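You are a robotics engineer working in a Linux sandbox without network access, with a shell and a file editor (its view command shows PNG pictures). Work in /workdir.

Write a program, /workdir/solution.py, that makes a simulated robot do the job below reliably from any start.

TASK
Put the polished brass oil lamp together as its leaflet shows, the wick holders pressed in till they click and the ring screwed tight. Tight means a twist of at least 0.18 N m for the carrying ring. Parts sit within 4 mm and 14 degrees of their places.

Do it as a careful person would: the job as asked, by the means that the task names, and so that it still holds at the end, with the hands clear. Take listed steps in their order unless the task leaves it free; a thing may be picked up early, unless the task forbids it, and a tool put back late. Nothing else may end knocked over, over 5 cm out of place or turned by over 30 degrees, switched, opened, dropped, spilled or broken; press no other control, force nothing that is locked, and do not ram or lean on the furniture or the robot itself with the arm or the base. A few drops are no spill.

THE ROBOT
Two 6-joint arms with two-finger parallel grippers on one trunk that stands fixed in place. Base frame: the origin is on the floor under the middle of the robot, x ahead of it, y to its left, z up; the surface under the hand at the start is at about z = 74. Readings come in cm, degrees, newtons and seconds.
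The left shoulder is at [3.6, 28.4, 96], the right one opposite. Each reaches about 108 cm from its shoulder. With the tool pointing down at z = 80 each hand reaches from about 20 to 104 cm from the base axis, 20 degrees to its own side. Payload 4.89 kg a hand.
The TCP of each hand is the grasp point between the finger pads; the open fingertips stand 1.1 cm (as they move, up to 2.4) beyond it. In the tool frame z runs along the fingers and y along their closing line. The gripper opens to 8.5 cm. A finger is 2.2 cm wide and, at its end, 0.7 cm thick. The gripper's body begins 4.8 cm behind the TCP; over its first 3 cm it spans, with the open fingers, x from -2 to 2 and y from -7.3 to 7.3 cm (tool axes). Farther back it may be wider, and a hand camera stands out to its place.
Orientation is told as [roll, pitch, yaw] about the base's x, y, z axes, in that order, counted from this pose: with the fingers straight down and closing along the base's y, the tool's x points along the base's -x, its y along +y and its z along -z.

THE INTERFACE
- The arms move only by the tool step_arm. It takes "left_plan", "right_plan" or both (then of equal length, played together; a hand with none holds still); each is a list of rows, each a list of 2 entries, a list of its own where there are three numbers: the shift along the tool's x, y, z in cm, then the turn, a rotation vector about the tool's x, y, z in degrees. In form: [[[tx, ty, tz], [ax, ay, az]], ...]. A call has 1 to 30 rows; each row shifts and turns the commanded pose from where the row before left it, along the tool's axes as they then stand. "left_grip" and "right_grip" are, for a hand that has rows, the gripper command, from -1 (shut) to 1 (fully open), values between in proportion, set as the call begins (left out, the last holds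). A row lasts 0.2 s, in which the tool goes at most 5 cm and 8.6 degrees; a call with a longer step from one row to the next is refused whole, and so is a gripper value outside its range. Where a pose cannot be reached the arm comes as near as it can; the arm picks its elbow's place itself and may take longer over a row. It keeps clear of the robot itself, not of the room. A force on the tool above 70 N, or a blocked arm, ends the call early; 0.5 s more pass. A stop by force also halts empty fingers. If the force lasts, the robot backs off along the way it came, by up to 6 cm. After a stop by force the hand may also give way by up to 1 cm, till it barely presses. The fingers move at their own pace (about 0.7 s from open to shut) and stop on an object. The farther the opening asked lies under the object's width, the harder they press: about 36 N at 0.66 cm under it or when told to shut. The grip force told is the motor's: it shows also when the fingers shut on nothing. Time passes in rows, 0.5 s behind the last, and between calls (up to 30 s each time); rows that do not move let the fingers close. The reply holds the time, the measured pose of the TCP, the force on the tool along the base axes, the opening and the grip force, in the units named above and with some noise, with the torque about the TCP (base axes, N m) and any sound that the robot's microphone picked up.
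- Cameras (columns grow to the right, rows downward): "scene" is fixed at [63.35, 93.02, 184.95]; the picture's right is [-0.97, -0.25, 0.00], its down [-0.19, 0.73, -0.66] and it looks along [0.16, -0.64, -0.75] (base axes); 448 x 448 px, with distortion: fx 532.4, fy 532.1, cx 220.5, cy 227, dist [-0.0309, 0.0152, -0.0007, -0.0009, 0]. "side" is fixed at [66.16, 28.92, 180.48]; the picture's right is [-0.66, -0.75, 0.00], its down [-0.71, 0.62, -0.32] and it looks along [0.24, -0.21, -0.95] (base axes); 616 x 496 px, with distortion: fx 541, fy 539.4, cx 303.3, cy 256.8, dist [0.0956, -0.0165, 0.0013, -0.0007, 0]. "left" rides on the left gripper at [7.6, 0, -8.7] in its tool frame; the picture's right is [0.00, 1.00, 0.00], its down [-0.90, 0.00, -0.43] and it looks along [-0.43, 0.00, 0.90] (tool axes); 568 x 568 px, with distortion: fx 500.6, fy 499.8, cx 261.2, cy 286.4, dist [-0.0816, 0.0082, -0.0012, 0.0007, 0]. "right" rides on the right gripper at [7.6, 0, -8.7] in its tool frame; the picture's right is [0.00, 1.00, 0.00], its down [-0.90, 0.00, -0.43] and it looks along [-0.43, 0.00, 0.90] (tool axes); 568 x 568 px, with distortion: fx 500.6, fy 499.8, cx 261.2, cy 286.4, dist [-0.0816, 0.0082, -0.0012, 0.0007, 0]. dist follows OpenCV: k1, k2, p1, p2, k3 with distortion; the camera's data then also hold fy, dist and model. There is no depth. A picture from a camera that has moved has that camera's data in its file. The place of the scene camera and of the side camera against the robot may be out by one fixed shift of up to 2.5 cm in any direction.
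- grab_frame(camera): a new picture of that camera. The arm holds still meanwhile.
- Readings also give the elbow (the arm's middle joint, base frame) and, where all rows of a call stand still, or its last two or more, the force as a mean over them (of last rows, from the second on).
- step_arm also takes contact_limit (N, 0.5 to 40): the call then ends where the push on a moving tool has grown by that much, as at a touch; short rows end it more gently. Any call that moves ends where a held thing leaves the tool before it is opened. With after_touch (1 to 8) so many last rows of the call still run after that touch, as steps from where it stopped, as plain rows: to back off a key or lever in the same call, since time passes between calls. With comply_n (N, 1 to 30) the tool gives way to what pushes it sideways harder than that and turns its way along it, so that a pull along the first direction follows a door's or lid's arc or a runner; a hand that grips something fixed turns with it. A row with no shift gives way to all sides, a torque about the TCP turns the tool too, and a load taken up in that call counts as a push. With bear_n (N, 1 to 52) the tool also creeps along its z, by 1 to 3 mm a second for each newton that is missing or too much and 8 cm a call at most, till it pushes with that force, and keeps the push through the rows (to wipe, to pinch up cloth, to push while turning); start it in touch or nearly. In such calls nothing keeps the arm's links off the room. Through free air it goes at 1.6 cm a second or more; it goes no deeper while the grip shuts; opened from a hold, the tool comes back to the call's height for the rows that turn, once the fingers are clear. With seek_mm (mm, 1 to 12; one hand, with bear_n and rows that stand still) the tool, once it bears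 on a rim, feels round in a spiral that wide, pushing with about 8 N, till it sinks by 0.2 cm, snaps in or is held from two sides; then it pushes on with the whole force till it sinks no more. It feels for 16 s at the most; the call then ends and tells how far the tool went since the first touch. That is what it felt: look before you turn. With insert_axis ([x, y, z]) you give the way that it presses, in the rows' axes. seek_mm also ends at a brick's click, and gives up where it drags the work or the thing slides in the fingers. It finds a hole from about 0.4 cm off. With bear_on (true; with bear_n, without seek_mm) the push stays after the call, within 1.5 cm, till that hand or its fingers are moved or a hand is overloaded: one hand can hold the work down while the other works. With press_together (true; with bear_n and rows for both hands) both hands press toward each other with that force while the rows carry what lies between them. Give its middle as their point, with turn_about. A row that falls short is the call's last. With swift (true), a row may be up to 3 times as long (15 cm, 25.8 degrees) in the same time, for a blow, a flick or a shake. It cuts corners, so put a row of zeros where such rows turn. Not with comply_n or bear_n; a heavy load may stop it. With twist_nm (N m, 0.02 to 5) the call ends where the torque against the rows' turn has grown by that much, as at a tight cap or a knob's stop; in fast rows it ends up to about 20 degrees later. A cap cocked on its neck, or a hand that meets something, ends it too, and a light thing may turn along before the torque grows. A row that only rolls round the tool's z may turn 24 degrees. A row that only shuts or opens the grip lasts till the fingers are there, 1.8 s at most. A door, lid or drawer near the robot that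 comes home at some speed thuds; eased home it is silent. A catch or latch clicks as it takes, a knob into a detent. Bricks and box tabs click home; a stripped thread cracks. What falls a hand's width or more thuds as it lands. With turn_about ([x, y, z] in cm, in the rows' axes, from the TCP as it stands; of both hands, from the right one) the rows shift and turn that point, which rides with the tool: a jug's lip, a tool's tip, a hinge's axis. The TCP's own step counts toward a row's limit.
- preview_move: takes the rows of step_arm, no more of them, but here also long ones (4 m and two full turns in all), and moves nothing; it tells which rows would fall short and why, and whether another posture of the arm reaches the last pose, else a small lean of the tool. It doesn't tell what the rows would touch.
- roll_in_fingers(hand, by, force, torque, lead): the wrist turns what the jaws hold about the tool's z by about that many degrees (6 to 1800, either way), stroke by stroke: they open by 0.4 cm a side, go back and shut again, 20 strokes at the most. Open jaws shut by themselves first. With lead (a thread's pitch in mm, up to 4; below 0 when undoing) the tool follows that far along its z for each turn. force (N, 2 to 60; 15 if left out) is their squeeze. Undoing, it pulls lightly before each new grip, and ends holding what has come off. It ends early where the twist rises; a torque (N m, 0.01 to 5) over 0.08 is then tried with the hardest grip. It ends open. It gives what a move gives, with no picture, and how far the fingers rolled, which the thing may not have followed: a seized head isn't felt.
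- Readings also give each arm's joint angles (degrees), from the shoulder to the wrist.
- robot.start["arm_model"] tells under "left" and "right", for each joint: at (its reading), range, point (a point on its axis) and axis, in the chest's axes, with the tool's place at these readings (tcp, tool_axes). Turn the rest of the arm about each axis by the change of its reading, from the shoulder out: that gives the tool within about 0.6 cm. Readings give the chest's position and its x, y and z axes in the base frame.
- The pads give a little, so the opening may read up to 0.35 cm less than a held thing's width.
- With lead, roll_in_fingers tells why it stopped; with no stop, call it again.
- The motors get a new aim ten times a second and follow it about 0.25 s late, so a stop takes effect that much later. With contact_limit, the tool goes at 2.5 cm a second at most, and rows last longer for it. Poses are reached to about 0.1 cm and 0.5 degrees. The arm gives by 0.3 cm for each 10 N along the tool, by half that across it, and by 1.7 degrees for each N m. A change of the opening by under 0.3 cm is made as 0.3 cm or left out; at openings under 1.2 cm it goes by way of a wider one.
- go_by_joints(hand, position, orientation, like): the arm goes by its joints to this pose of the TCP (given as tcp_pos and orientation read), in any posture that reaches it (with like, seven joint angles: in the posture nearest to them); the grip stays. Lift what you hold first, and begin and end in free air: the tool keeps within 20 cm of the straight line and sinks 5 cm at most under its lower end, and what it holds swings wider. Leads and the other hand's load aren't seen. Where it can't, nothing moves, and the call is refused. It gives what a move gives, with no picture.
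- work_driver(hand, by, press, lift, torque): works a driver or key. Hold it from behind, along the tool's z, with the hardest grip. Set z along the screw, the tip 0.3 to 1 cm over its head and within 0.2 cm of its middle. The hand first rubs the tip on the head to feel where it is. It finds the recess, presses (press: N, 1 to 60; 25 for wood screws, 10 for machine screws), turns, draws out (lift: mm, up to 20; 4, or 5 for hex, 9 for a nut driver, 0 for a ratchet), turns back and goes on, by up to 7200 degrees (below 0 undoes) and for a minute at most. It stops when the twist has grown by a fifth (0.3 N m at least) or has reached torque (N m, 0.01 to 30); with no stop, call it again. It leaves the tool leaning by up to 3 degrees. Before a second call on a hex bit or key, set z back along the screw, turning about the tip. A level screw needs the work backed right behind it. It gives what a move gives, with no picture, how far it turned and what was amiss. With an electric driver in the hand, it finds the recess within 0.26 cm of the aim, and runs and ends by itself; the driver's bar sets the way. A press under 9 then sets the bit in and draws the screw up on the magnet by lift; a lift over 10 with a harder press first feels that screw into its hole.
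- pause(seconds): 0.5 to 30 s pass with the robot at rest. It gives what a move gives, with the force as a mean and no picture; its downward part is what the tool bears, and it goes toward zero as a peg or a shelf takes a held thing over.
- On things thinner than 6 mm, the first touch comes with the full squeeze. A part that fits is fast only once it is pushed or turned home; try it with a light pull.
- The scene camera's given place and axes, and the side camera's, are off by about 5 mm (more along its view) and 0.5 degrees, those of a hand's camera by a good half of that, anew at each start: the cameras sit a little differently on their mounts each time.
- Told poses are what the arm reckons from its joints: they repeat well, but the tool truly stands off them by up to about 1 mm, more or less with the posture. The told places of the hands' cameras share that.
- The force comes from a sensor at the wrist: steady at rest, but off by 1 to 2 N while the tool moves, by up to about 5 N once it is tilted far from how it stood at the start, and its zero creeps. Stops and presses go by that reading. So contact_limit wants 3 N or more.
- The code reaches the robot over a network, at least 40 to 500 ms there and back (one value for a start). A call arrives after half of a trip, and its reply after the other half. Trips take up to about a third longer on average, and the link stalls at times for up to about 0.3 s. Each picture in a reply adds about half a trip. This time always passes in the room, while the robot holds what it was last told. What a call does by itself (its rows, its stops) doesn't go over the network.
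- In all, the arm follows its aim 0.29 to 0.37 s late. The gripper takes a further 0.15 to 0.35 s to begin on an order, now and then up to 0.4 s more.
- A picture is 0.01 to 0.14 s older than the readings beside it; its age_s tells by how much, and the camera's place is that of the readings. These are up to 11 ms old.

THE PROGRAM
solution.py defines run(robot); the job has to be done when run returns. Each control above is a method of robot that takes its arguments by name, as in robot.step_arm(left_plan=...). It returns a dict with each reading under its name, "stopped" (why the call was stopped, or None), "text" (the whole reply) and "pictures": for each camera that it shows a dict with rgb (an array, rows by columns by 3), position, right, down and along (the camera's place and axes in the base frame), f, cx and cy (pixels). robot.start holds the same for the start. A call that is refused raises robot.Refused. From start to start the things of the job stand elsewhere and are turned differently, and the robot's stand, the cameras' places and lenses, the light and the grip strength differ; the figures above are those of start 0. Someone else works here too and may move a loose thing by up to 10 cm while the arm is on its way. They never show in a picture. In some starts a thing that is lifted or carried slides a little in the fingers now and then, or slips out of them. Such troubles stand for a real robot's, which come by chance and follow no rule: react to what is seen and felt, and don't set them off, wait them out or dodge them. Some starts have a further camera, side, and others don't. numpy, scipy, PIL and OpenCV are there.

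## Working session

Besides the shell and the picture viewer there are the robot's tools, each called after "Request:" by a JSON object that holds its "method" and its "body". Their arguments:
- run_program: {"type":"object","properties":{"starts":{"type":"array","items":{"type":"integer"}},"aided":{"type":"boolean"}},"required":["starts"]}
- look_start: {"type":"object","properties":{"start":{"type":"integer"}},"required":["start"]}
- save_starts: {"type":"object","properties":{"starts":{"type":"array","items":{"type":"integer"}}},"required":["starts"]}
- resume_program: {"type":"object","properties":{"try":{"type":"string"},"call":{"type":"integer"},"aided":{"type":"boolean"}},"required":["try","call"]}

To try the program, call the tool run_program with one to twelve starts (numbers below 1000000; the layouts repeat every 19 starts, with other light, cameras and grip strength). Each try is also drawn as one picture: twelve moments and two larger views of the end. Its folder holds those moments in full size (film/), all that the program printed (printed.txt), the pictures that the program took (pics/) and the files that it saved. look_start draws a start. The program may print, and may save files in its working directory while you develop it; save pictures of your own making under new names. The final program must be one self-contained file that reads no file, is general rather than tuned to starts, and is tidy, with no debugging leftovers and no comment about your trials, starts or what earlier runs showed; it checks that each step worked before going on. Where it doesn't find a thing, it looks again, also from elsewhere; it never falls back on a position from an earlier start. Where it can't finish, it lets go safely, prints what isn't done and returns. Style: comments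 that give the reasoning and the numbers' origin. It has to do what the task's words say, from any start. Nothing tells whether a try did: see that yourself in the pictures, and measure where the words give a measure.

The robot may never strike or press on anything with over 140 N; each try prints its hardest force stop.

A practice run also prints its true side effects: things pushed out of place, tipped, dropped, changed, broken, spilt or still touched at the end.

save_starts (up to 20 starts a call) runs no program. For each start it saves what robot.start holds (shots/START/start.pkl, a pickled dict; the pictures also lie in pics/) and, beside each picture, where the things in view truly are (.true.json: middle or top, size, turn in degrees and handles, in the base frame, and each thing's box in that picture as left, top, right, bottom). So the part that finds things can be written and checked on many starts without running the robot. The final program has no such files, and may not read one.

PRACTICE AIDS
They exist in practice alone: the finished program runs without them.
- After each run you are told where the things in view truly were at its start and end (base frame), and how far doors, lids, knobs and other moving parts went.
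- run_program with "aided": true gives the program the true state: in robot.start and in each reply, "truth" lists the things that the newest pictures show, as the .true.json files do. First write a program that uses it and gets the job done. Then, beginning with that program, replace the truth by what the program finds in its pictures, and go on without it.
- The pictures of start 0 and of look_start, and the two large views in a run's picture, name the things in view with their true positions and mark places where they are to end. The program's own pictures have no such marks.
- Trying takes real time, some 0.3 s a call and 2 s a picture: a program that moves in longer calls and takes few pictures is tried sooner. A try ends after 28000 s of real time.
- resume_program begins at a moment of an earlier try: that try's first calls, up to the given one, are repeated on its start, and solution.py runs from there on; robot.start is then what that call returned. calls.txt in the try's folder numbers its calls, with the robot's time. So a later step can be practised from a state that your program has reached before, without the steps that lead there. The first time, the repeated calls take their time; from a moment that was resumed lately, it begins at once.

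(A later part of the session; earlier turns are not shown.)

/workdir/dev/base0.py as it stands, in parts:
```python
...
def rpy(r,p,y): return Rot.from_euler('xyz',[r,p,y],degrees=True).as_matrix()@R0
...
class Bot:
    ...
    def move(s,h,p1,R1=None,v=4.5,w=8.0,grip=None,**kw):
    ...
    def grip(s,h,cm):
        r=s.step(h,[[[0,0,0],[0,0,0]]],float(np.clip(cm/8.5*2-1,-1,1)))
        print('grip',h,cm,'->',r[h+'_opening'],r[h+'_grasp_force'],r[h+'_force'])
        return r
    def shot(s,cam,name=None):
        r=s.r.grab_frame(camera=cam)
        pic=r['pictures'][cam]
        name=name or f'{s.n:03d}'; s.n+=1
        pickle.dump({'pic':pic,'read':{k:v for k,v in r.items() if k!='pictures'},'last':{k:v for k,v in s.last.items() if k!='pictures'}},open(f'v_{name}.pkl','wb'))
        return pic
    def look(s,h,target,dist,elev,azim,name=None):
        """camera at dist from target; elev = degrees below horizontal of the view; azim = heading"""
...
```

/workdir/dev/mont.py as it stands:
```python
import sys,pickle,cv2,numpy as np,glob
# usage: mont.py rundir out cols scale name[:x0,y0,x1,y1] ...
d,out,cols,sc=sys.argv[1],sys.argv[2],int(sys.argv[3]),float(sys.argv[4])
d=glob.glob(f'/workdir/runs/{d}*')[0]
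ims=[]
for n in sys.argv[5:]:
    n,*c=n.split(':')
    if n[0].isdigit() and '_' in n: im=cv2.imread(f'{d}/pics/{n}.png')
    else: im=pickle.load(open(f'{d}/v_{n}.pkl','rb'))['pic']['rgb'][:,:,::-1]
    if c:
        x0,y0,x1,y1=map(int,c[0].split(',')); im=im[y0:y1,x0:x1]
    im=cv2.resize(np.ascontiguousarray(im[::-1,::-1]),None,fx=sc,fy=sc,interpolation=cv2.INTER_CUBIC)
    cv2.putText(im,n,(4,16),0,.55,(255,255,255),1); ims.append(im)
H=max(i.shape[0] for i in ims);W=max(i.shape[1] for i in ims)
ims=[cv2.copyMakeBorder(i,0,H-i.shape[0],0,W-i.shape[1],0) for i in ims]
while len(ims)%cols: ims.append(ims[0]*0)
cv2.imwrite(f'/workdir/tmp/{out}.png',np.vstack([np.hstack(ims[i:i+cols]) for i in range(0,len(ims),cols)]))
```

Request:
{"method": "run_program", "body": {"starts": [0], "aided": true}}

```text
start 0: the program ran to its end; ended at 47 s after 41 calls; force stops 0; side effects: none; picture: runs/004_start0/film.png
truly, at the start (base frame, cm): baluster middle [75.8, 8.1, 76.3], turned -89.0 degrees; drip pan middle [87.3, 26.9, 74.9], turned 92.0 degrees; shade bracket middle [88.2, 45.2, 74.7], turned 58.0 degrees; oil font middle [92.2, -17.6, 75.8], turned -51.0 degrees; font lid middle [77.5, 40.2, 76.1], turned 122.0 degrees; lamp shade middle [90.0, -29.2, 78.6], turned -90.0 degrees; lamp shade middle [90.0, -34.8, 78.6], turned -90.0 degrees; wick holder middle [75.7, 19.2, 74.7], turned 57.0 degrees; wick holder middle [79.1, -34.2, 74.7], turned 119.0 degrees; wick holder middle [74.7, 1.5, 74.7], turned -101.0 degrees; wick holder middle [87.9, -6.0, 74.7], turned 154.0 degrees; carrying ring middle [78.0, -24.2, 74.9], turned 113.0 degrees; lamp foot middle [86.0, 5.0, 83.5], turned -90.0 degrees
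truly, at the end (base frame, cm): baluster middle [75.8, 8.1, 76.3], turned -89.0 degrees; drip pan middle [87.3, 26.9, 74.9], turned 92.0 degrees; shade bracket middle [88.2, 45.2, 74.7], turned 58.0 degrees; oil font middle [92.2, -17.6, 75.8], turned -51.0 degrees; font lid middle [77.5, 40.2, 76.1], turned 122.0 degrees; lamp shade middle [90.0, -29.2, 78.6], turned -90.0 degrees; lamp shade middle [90.0, -34.8, 78.6], turned -90.0 degrees; wick holder middle [75.7, 19.2, 74.7], turned 57.0 degrees; wick holder middle [79.1, -34.2, 74.7], turned 119.0 degrees; wick holder middle [74.7, 1.5, 74.7], turned -101.0 degrees; wick holder middle [87.9, -6.0, 74.7], turned 154.0 degrees; carrying ring middle [78.0, -24.2, 74.9], turned 113.0 degrees; lamp foot middle [86.0, 5.0, 83.5], turned -90.0 degrees
[-0.16, 0.07, -0.02] open 8.53 stop None J [19.4, 41.6, 0.0, 68.7, 138.1, 99.7, 17.0]
move left -> [85.21  5.29 98.57] [  0.   -9.3 -20. ] got [85.21  5.36 98.57] [-0.1, -9.3, -20.2] F [-0.5, -0.1, 0.0] M [-0.03, -0.09, 0.02] open 8.53 stop None J [15.8, 51.5, 0.0, 40.9, 101.7, 89.2, -4.4]
move left -> [ 70  15 100] [0. 0. 0.] got [ 69.99  14.94 100.  ] [-0.1, -0.1, 0.3] F [0.0, 0.0, 0.2] M [0.02, 0.0, 0.0] open 8.53 stop None J [11.8, 28.1, 0.0, 75.6, 103.8, 89.9, 12.0]
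move left -> [75.53  8.1  82.92] [ 0.  -4.3  0. ] got [75.46  8.1  82.88] [0.1, -4.1, -0.1] F [-0.5, -0.3, -0.2] M [0.02, -0.09, 0.03] open 8.53 stop None J [16.4, 45.8, 0.0, 73.7, 123.4, 91.2, 16.2]
move left -> [76.33 18.83 79.59] [  0.   -4.3 -30. ] got [76.42 18.82 79.57] [0.0, -4.3, -30.0] F [-0.7, 0.2, 0.0] M [-0.03, -0.13, 0.03] open 8.53 stop None J [7.3, 44.3, 0.0, 82.4, 130.6, 88.3, -22.7]
move left -> [83.21 26.9  83.34] [  0.  -19.3   0. ] got [83.15 26.92 83.38] [-0.1, -19.2, -0.1] F [-1.1, 0.9, 0.6] M [-0.17, -0.16, -0.02] open 8.53 stop None J [1.3, 43.2, 0.0, 84.5, 146.9, 90.3, 1.1]
move left -> [75.53 40.2  82.42] [  0.  -19.3   0. ] got [75.52 40.21 82.37] [-0.1, -19.3, -0.2] F [-0.2, -0.2, 0.3] M [-0.03, -0.04, 0.03] open 8.53 stop None J [-11.0, 34.7, 0.0, 102.9, 156.6, 86.2, -10.6]
move left -> [86.67 46.08 83.92] [  0.   -4.3 -30. ] got [86.65 46.08 84.03] [0.3, -4.4, -30.0] F [0.0, 0.7, -0.3] M [-0.13, -0.04, 0.02] open 8.53 stop None J [-13.3, 49.4, 0.0, 64.9, 117.7, 87.2, -43.3]
move left -> [ 60  40 105] [0. 0. 0.] got [ 60.01  39.96 104.99] [0.0, 0.0, 0.1] F [-0.2, -0.3, 0.1] M [0.05, -0.02, -0.01] open 8.53 stop None J [-12.2, 5.7, 0.0, 97.7, 103.4, 90.0, -12.1]
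move right -> [ 77.75 -24.29  81.52] [ 0.  -4.3 20. ] got [ 77.78 -24.26  81.59] [-0.1, -4.2, 20.0] F [-0.3, 0.4, 0.2] M [-0.06, -0.05, 0.01] open 8.53 stop None J [3.0, 42.5, 0.0, 82.2, 128.7, 88.9, -16.9]
move right -> [ 89.79 -18.48  84.83] [ 0.  -9.3 20. ] got [ 89.75 -18.53  84.72] [-0.1, -9.0, 20.0] F [-0.4, -0.3, 0.0] M [0.05, -0.05, 0.0] open 8.53 stop None J [6.2, 55.8, 0.0, 53.2, 117.8, 87.9, -13.6]
move right -> [ 80 -35  95] [0. 0. 0.] got [ 79.96 -35.09  94.9 ] [0.4, -0.4, 0.2] F [-0.4, -0.5, 0.0] M [0.07, -0.04, 0.0] open 8.53 stop None J [-5.2, 36.5, 0.0, 69.9, 106.7, 89.6, -5.4]
move right -> [ 85.92 -36.86  87.94] [ -0.  -24.3  50. ] got [ 85.96 -36.84  88.03] [0.0, -24.1, 49.9] F [-1.2, -0.4, 0.1] M [0.08, -0.16, -0.01] open 8.53 stop None J [-12.4, 42.2, 0.0, 77.5, 131.4, 68.8, -60.1]
```

```bash
cd /workdir/dev && python3 mont.py 004 a 3 1 leaf0 leaf1 leaf2 leaf3 leaf4 leaf5; python3 mont.py 004 b 3 1 rod1 rod2 bal wick pan lid bracket ring font shade
```

```text
(no output)
```

View /workdir/tmp/a.png

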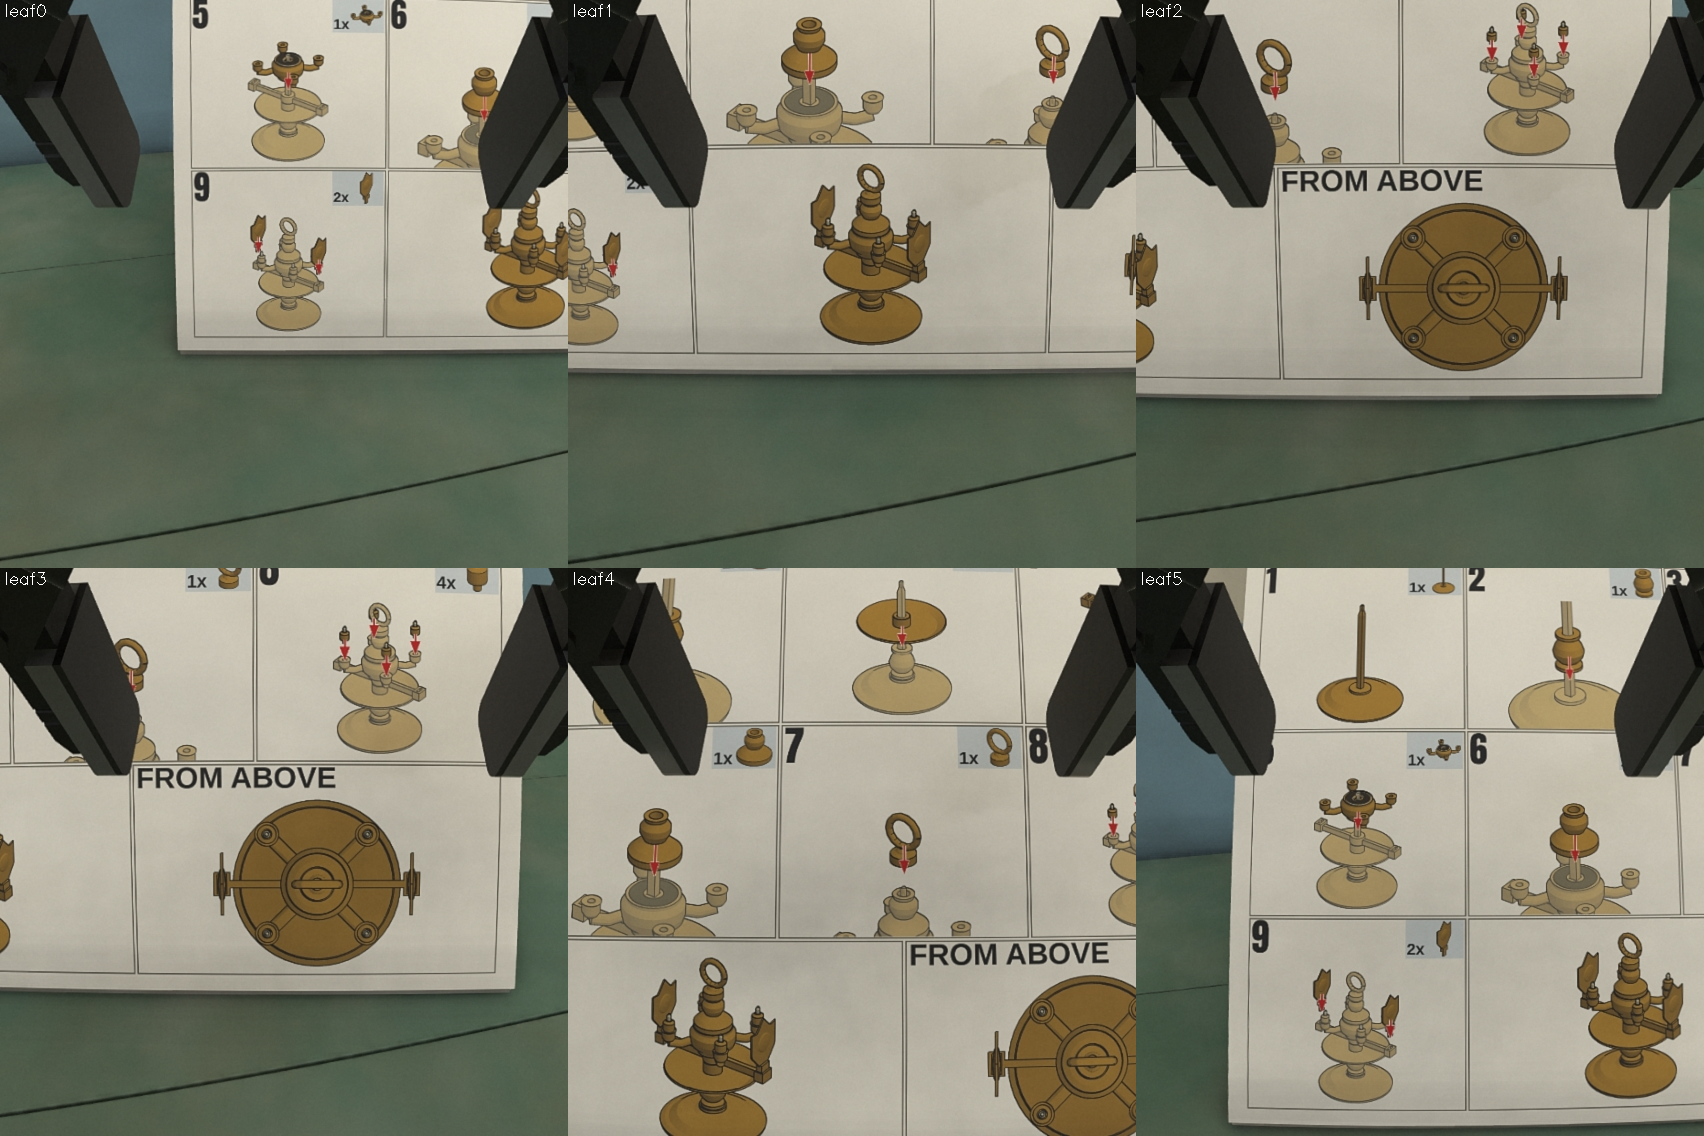

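View /workdir/tmp/b.png

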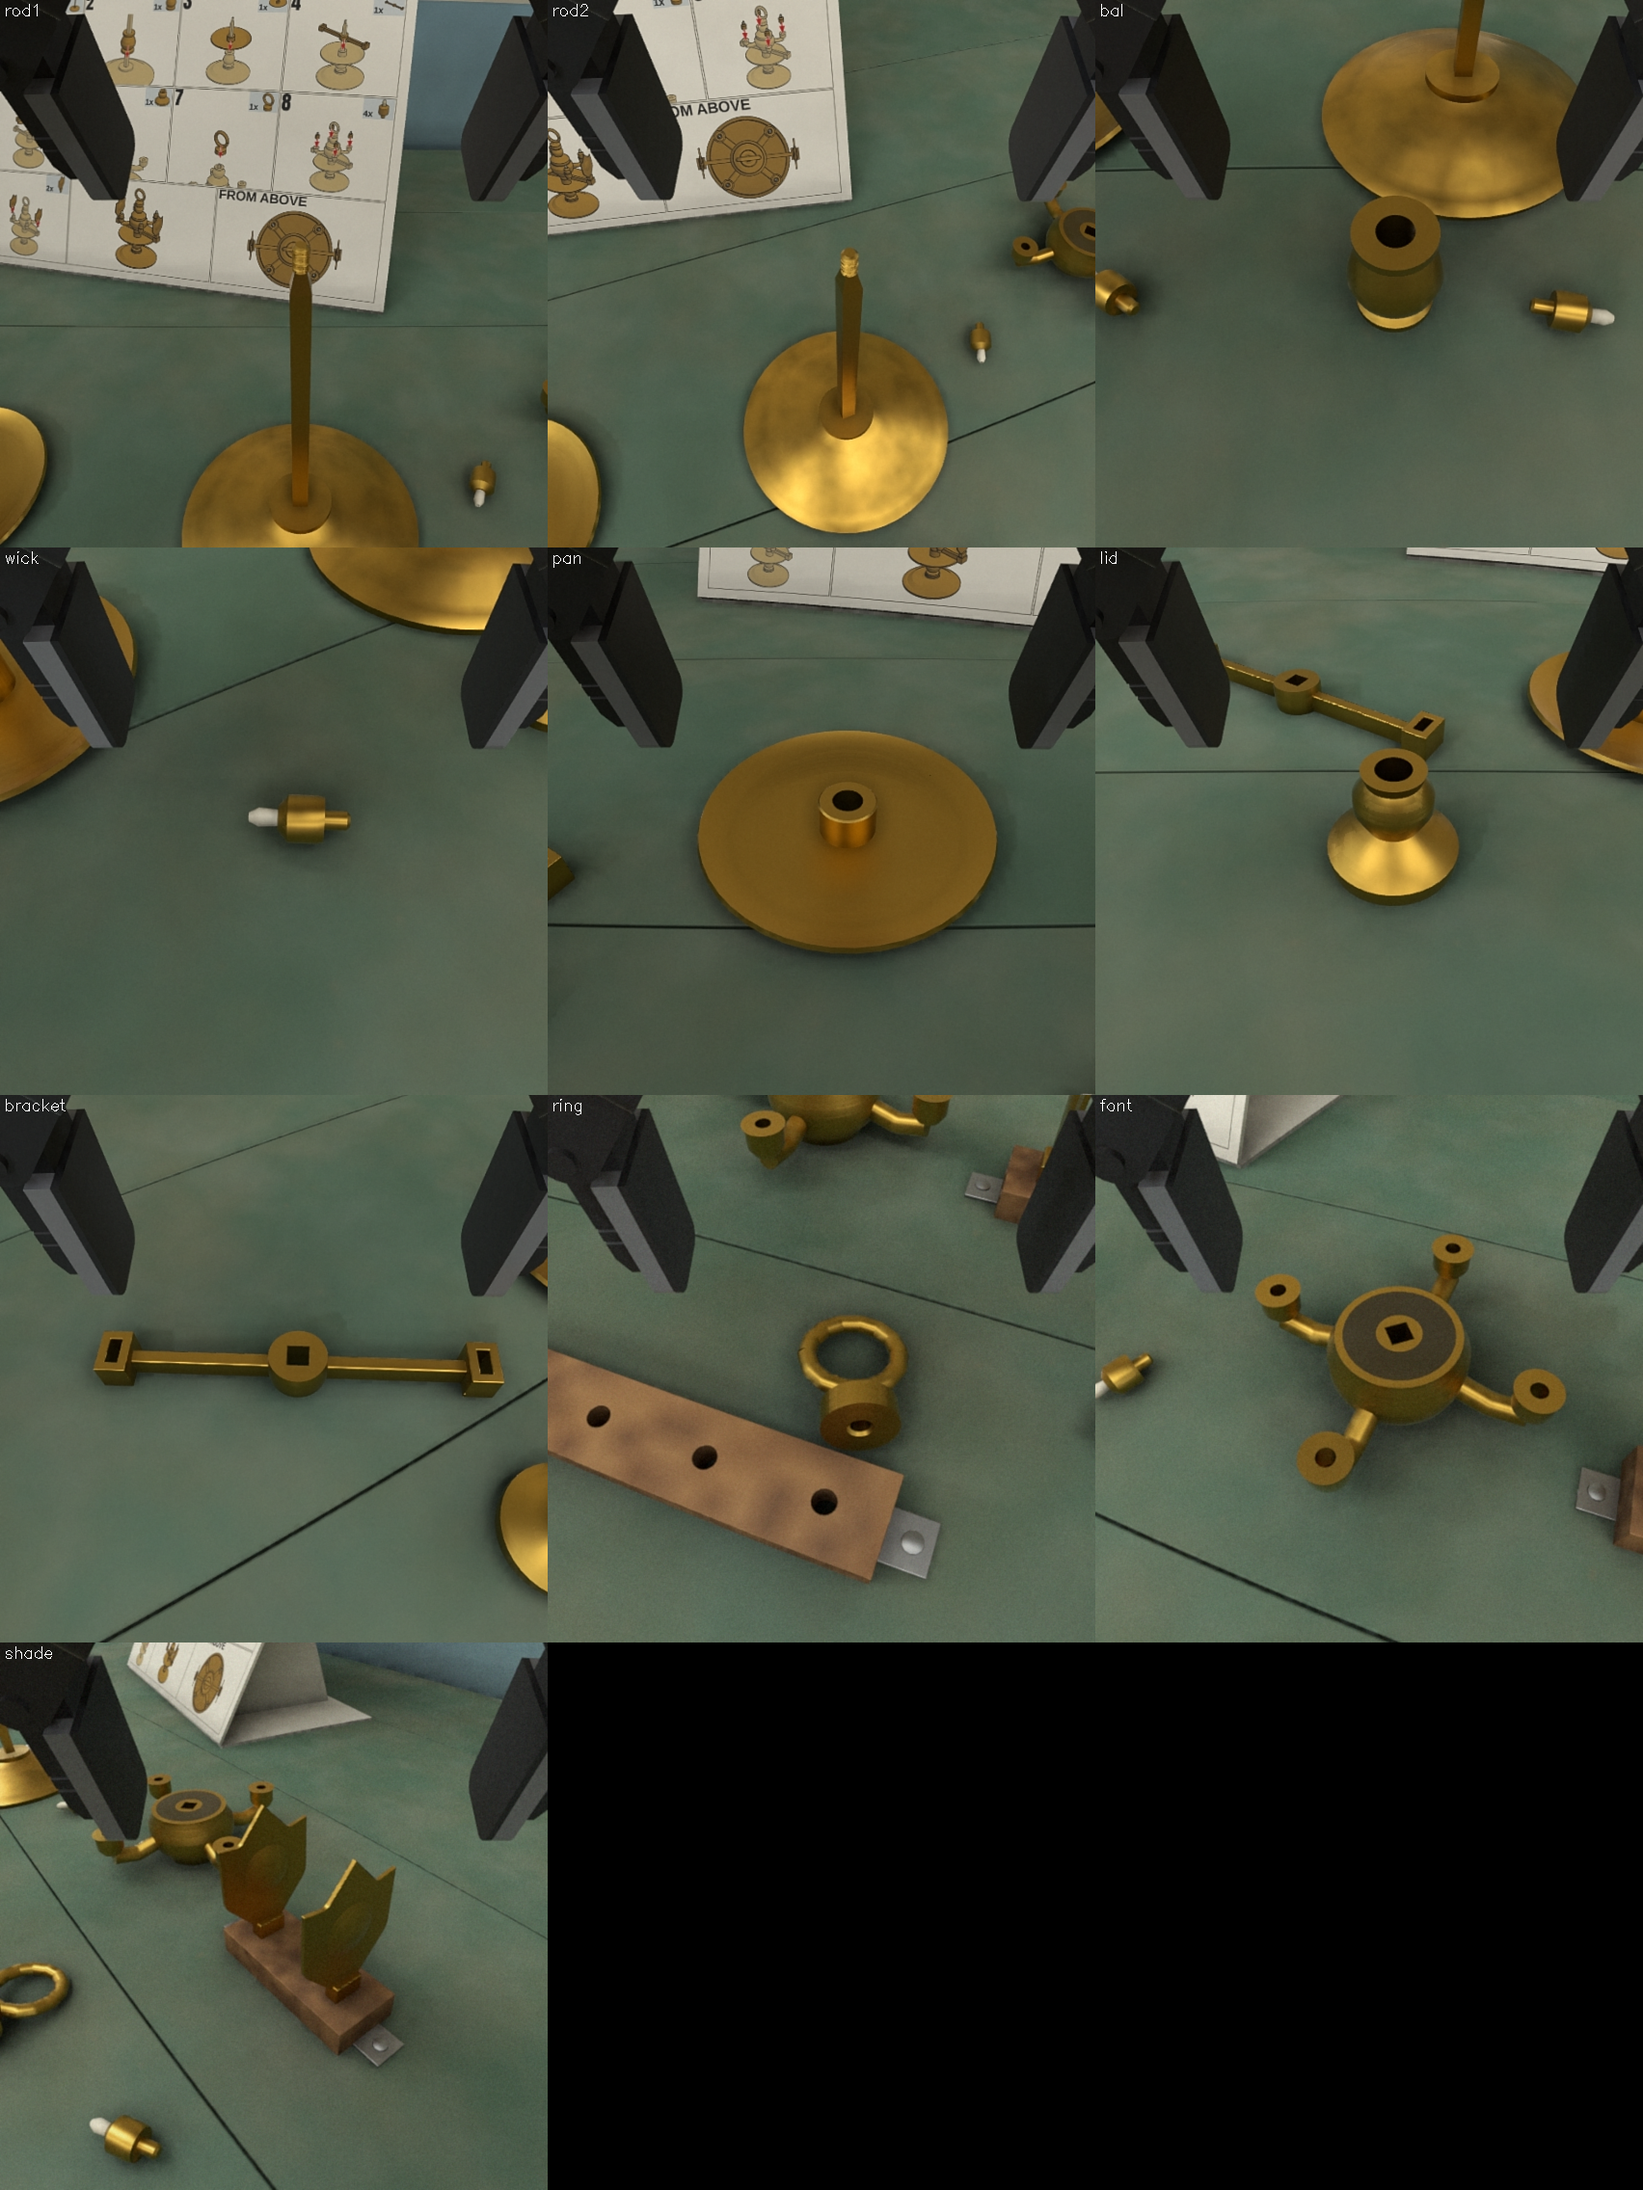

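```bash
cd /workdir/dev
cat > e1.py <<'EOF'
def run(robot):
    b=Bot(robot)
    # the right gripper seen by the left camera
    b.move('right',[58,-8,100],rpy(0,0,0))
    b.move('left',[58,30,112],rpy(0,0,-90))
    b.look('left',[56,-8,107],32,25,-90,'g_side')
    b.grip('right',1.5); b.shot('left','g_side15')
    b.move('right',[58,-8,100],rpy(0,0,-90))
    b.shot('left','g_front15')
    b.grip('right',8.5); b.shot('left','g_front85')
    b.grip('right',4); b.shot('left','g_front40')
    b.grip('right',8.5)
    b.move('right',[58,-35,100],rpy(0,0,0))
    b.move('left',[60,18,105],rpy(0,0,0))
    b.look('left',[75.8,8.1,77.3],16,35,-35,'bal2')
    b.move('left',[66,30,95],rpy(0,0,0))
    b.look('left',[77.5,40.2,77],16,35,20,'lid2')
    b.move('left',[70,30,90],rpy(0,0,0))
    b.look('left',[87.3,26.9,77],20,35,0,'pan2')
    b.move('left',[70,15,100],rpy(0,-20,-20))
    b.grip('left',0)
    b.move('left',[80,5,81],rpy(0,-30,0))
    b.shot('left','base')
    r=b.move('left',[85.5,5,81],v=0.3,contact_limit=10)
    print(r['text']); b.shot('left','base2')
    b.move('left',[78,5,83])
    b.move('left',[66,20,100],rpy(0,0,0))
    b.look('right',[92.2,-17.6,77],18,35,30,'font2')
    b.move('right',[70,-35,95],rpy(0,0,0))
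    b.look('right',[90,-34.8,79],20,35,80,'shade2')
    b.look('right',[90,-32,79],20,40,0,'shade3')
    b.look('right',[79.1,-34.2,75],14,64,29,'wick2')
    b.look('right',[78,-24.2,75],16,45,23,'ring2')
    b.look('right',[78,-24.2,75],16,64,90,'ring3')
EOF
cat base0.py e1.py > ../solution.py
```

```text
(no output)
```

Request:
{"method": "run_program", "body": {"starts": [0], "aided": true}}

```text
start 0: the program ran to its end; ended at 68 s after 44 calls; force stops 0; side effects: none; picture: runs/005_start0/film.png
truly, at the start (base frame, cm): baluster middle [75.8, 8.1, 76.3], turned -89.0 degrees; drip pan middle [87.3, 26.9, 74.9], turned 92.0 degrees; shade bracket middle [88.2, 45.2, 74.7], turned 58.0 degrees; oil font middle [92.2, -17.6, 75.8], turned -51.0 degrees; font lid middle [77.5, 40.2, 76.1], turned 122.0 degrees; lamp shade middle [90.0, -29.2, 78.6], turned -90.0 degrees; lamp shade middle [90.0, -34.8, 78.6], turned -90.0 degrees; wick holder middle [75.7, 19.2, 74.7], turned 57.0 degrees; wick holder middle [79.1, -34.2, 74.7], turned 119.0 degrees; wick holder middle [74.7, 1.5, 74.7], turned -101.0 degrees; wick holder middle [87.9, -6.0, 74.7], turned 154.0 degrees; carrying ring middle [78.0, -24.2, 74.9], turned 113.0 degrees; lamp foot middle [86.0, 5.0, 83.5], turned -90.0 degrees
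truly, at the end (base frame, cm): baluster middle [75.8, 8.1, 76.3], turned -89.0 degrees; drip pan middle [87.3, 26.9, 74.9], turned 92.0 degrees; shade bracket middle [88.2, 45.2, 74.7], turned 58.0 degrees; oil font middle [92.2, -17.6, 75.8], turned -51.0 degrees; font lid middle [77.5, 40.2, 76.1], turned 122.0 degrees; lamp shade middle [90.0, -29.2, 78.6], turned -90.0 degrees; lamp shade middle [90.0, -34.8, 78.6], turned -90.0 degrees; wick holder middle [75.7, 19.2, 74.7], turned 57.0 degrees; wick holder middle [79.1, -34.2, 74.7], turned 119.0 degrees; wick holder middle [74.7, 1.5, 74.7], turned -101.0 degrees; wick holder middle [87.9, -6.0, 74.7], turned 154.0 degrees; carrying ring middle [78.0, -24.2, 74.9], turned 113.0 degrees; lamp foot middle [86.3, 4.9, 83.5], turned -90.0 degrees
les: [19.2, 53.6, 0.0, 74.0, 156.2, 99.6, 16.8]
left_elbow: [38.1, 30.1, 121.19]
right_tcp_pos: [58.01, -35.03, 100.04]
right_orientation: [-0.1, 0.2, 0.0]
right_force: [0.0, 0.2, 0.6]
right_moment: [-0.03, 0.01, 0.0]
right_opening: 8.53
right_grasp_force: 0.1
right_joint angles: [-7.1, 5.7, 0.0, 105.3, 110.8, 90.1, -7.1]
right_elbow: [10.3, -41.79, 138.3]
left joints allow a turn about the tool's z of: [190.0, -150.0]
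chest position: [-0.01, -0.0, 96.0]
chest axes: [[1.0, 0.0, 0.0], [0.0, 1.0, 0.0], [0.0, 0.0, 1.0]]
stopped in row 15 (left hand): the force on the tool changed by as much as was asked; the commanded pose now lies on the row's line, as far along as the tool got
move left -> [78  5 83] [  0.1 -29.9   0. ] got [77.94  4.97 82.94] [0.0, -30.2, -0.1] F [0.1, 0.8, -0.6] M [-0.15, -0.05, -0.03] open 0.0 stop None J [20.8, 46.7, 0.0, 85.0, 160.2, 100.2, 18.1]
move left -> [ 66  20 100] [0. 0. 0.] got [65.99 19.93 99.99] [0.0, -0.2, 0.2] F [0.0, -0.1, 0.7] M [0.02, 0.0, 0.01] open 0.0 stop None J [8.1, 20.6, 0.0, 86.6, 107.5, 90.0, 8.3]
move right -> [ 88.86 -19.53  83.46] [  0.  -29.3  30. ] got [ 88.82 -19.49  83.45] [-0.1, -29.1, 30.0] F [-1.2, -1.0, 1.2] M [0.11, -0.11, 0.04] open 8.53 stop None J [2.6, 50.1, 0.0, 75.9, 152.3, 77.1, -24.4]
move right -> [ 70 -35  95] [0. 0. 0.] got [ 70.05 -35.08  94.89] [0.5, -0.4, 0.1] F [0.1, 0.3, -0.1] M [-0.04, 0.02, 0.0] open 8.53 stop None J [-6.0, 23.6, 0.0, 90.4, 114.3, 89.5, -6.1]
move right -> [ 89.05 -40.21  86.61] [  0.  -29.3  80. ] got [ 88.95 -40.22  86.55] [0.2, -28.9, 79.9] F [-0.8, -0.4, 0.1] M [0.07, -0.13, -0.02] open 8.53 stop None J [-16.3, 52.4, 0.0, 57.8, 106.5, 61.3, -97.2]
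move right -> [ 85.19 -32.    87.06] [  0.  -24.3   0. ] got [ 85.23 -32.05  87.1 ] [-0.1, -24.5, 0.1] F [-0.5, -1.2, 1.3] M [0.22, 0.0, 0.11] open 8.53 stop None J [-2.9, 41.0, 0.0, 85.1, 150.5, 88.8, -2.7]
move right -> [ 80.42 -33.47  78.92] [-0.  -0.3 29. ] got [ 80.37 -33.38  78.98] [0.2, -0.2, 28.9] F [0.0, 0.0, 0.3] M [0.02, 0.0, 0.03] open 8.53 stop None J [-3.8, 46.9, 0.0, 76.9, 124.0, 89.7, -32.7]
move right -> [ 76.84 -24.69  80.62] [  0.  -19.3  23. ] got [ 76.83 -24.72  80.58] [-0.1, -19.2, 22.9] F [-0.7, -0.7, 0.8] M [0.1, -0.09, 0.03] open 8.53 stop None J [0.7, 39.6, 0.0, 96.7, 154.3, 82.9, -21.1]
move right -> [ 78.   -23.57  80.72] [ 0.  -0.3 90. ] got [ 78.01 -23.53  80.7 ] [-0.2, -0.5, 90.3] F [-0.6, -0.2, 0.0] M [0.02, -0.08, 0.01] open 8.53 stop None J [3.8, 44.9, 0.0, 77.8, 123.0, 89.5, -86.5]
```

```bash
cd /workdir/dev && grep -A8 "85.5" ../runs/005_start0/printed.txt | cut -c1-200; python3 mont.py 005 a 3 1 g_side g_front15 g_front85; python3 mont.py 005 b 4 1.6 bal2:130,150,400,420 lid2:130,150,400,420 shade2:130,150,400,420 shade3:130,150,400,420 ring2:130,150,400,420 ring3:130,150,400,420 wick2:130,150,400,420 font2:130,150,400,420
```

```text
move left -> [85.5  5.  81. ] [  0.2 -29.8   0. ] got [83.6   5.07 81.06] [0.1, -29.9, 0.0] F [-1.0, -0.2, 0.4] M [-0.04, -0.13, 0.04] open 0.0 stop stopped in row 15 (left hand): the force on the too
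time: 46.1
left_tcp_pos: [83.6, 5.07, 81.06]
left_orientation: [0.1, -29.9, 0.0]
left_force: [-1.0, -0.2, 0.4]
left_moment: [-0.04, -0.13, 0.04]
left_opening: 0.0
left_grasp_force: 28.7
left_joint angles: [19.2, 53.6, 0.0, 74.0, 156.2, 99.6, 16.8]
```

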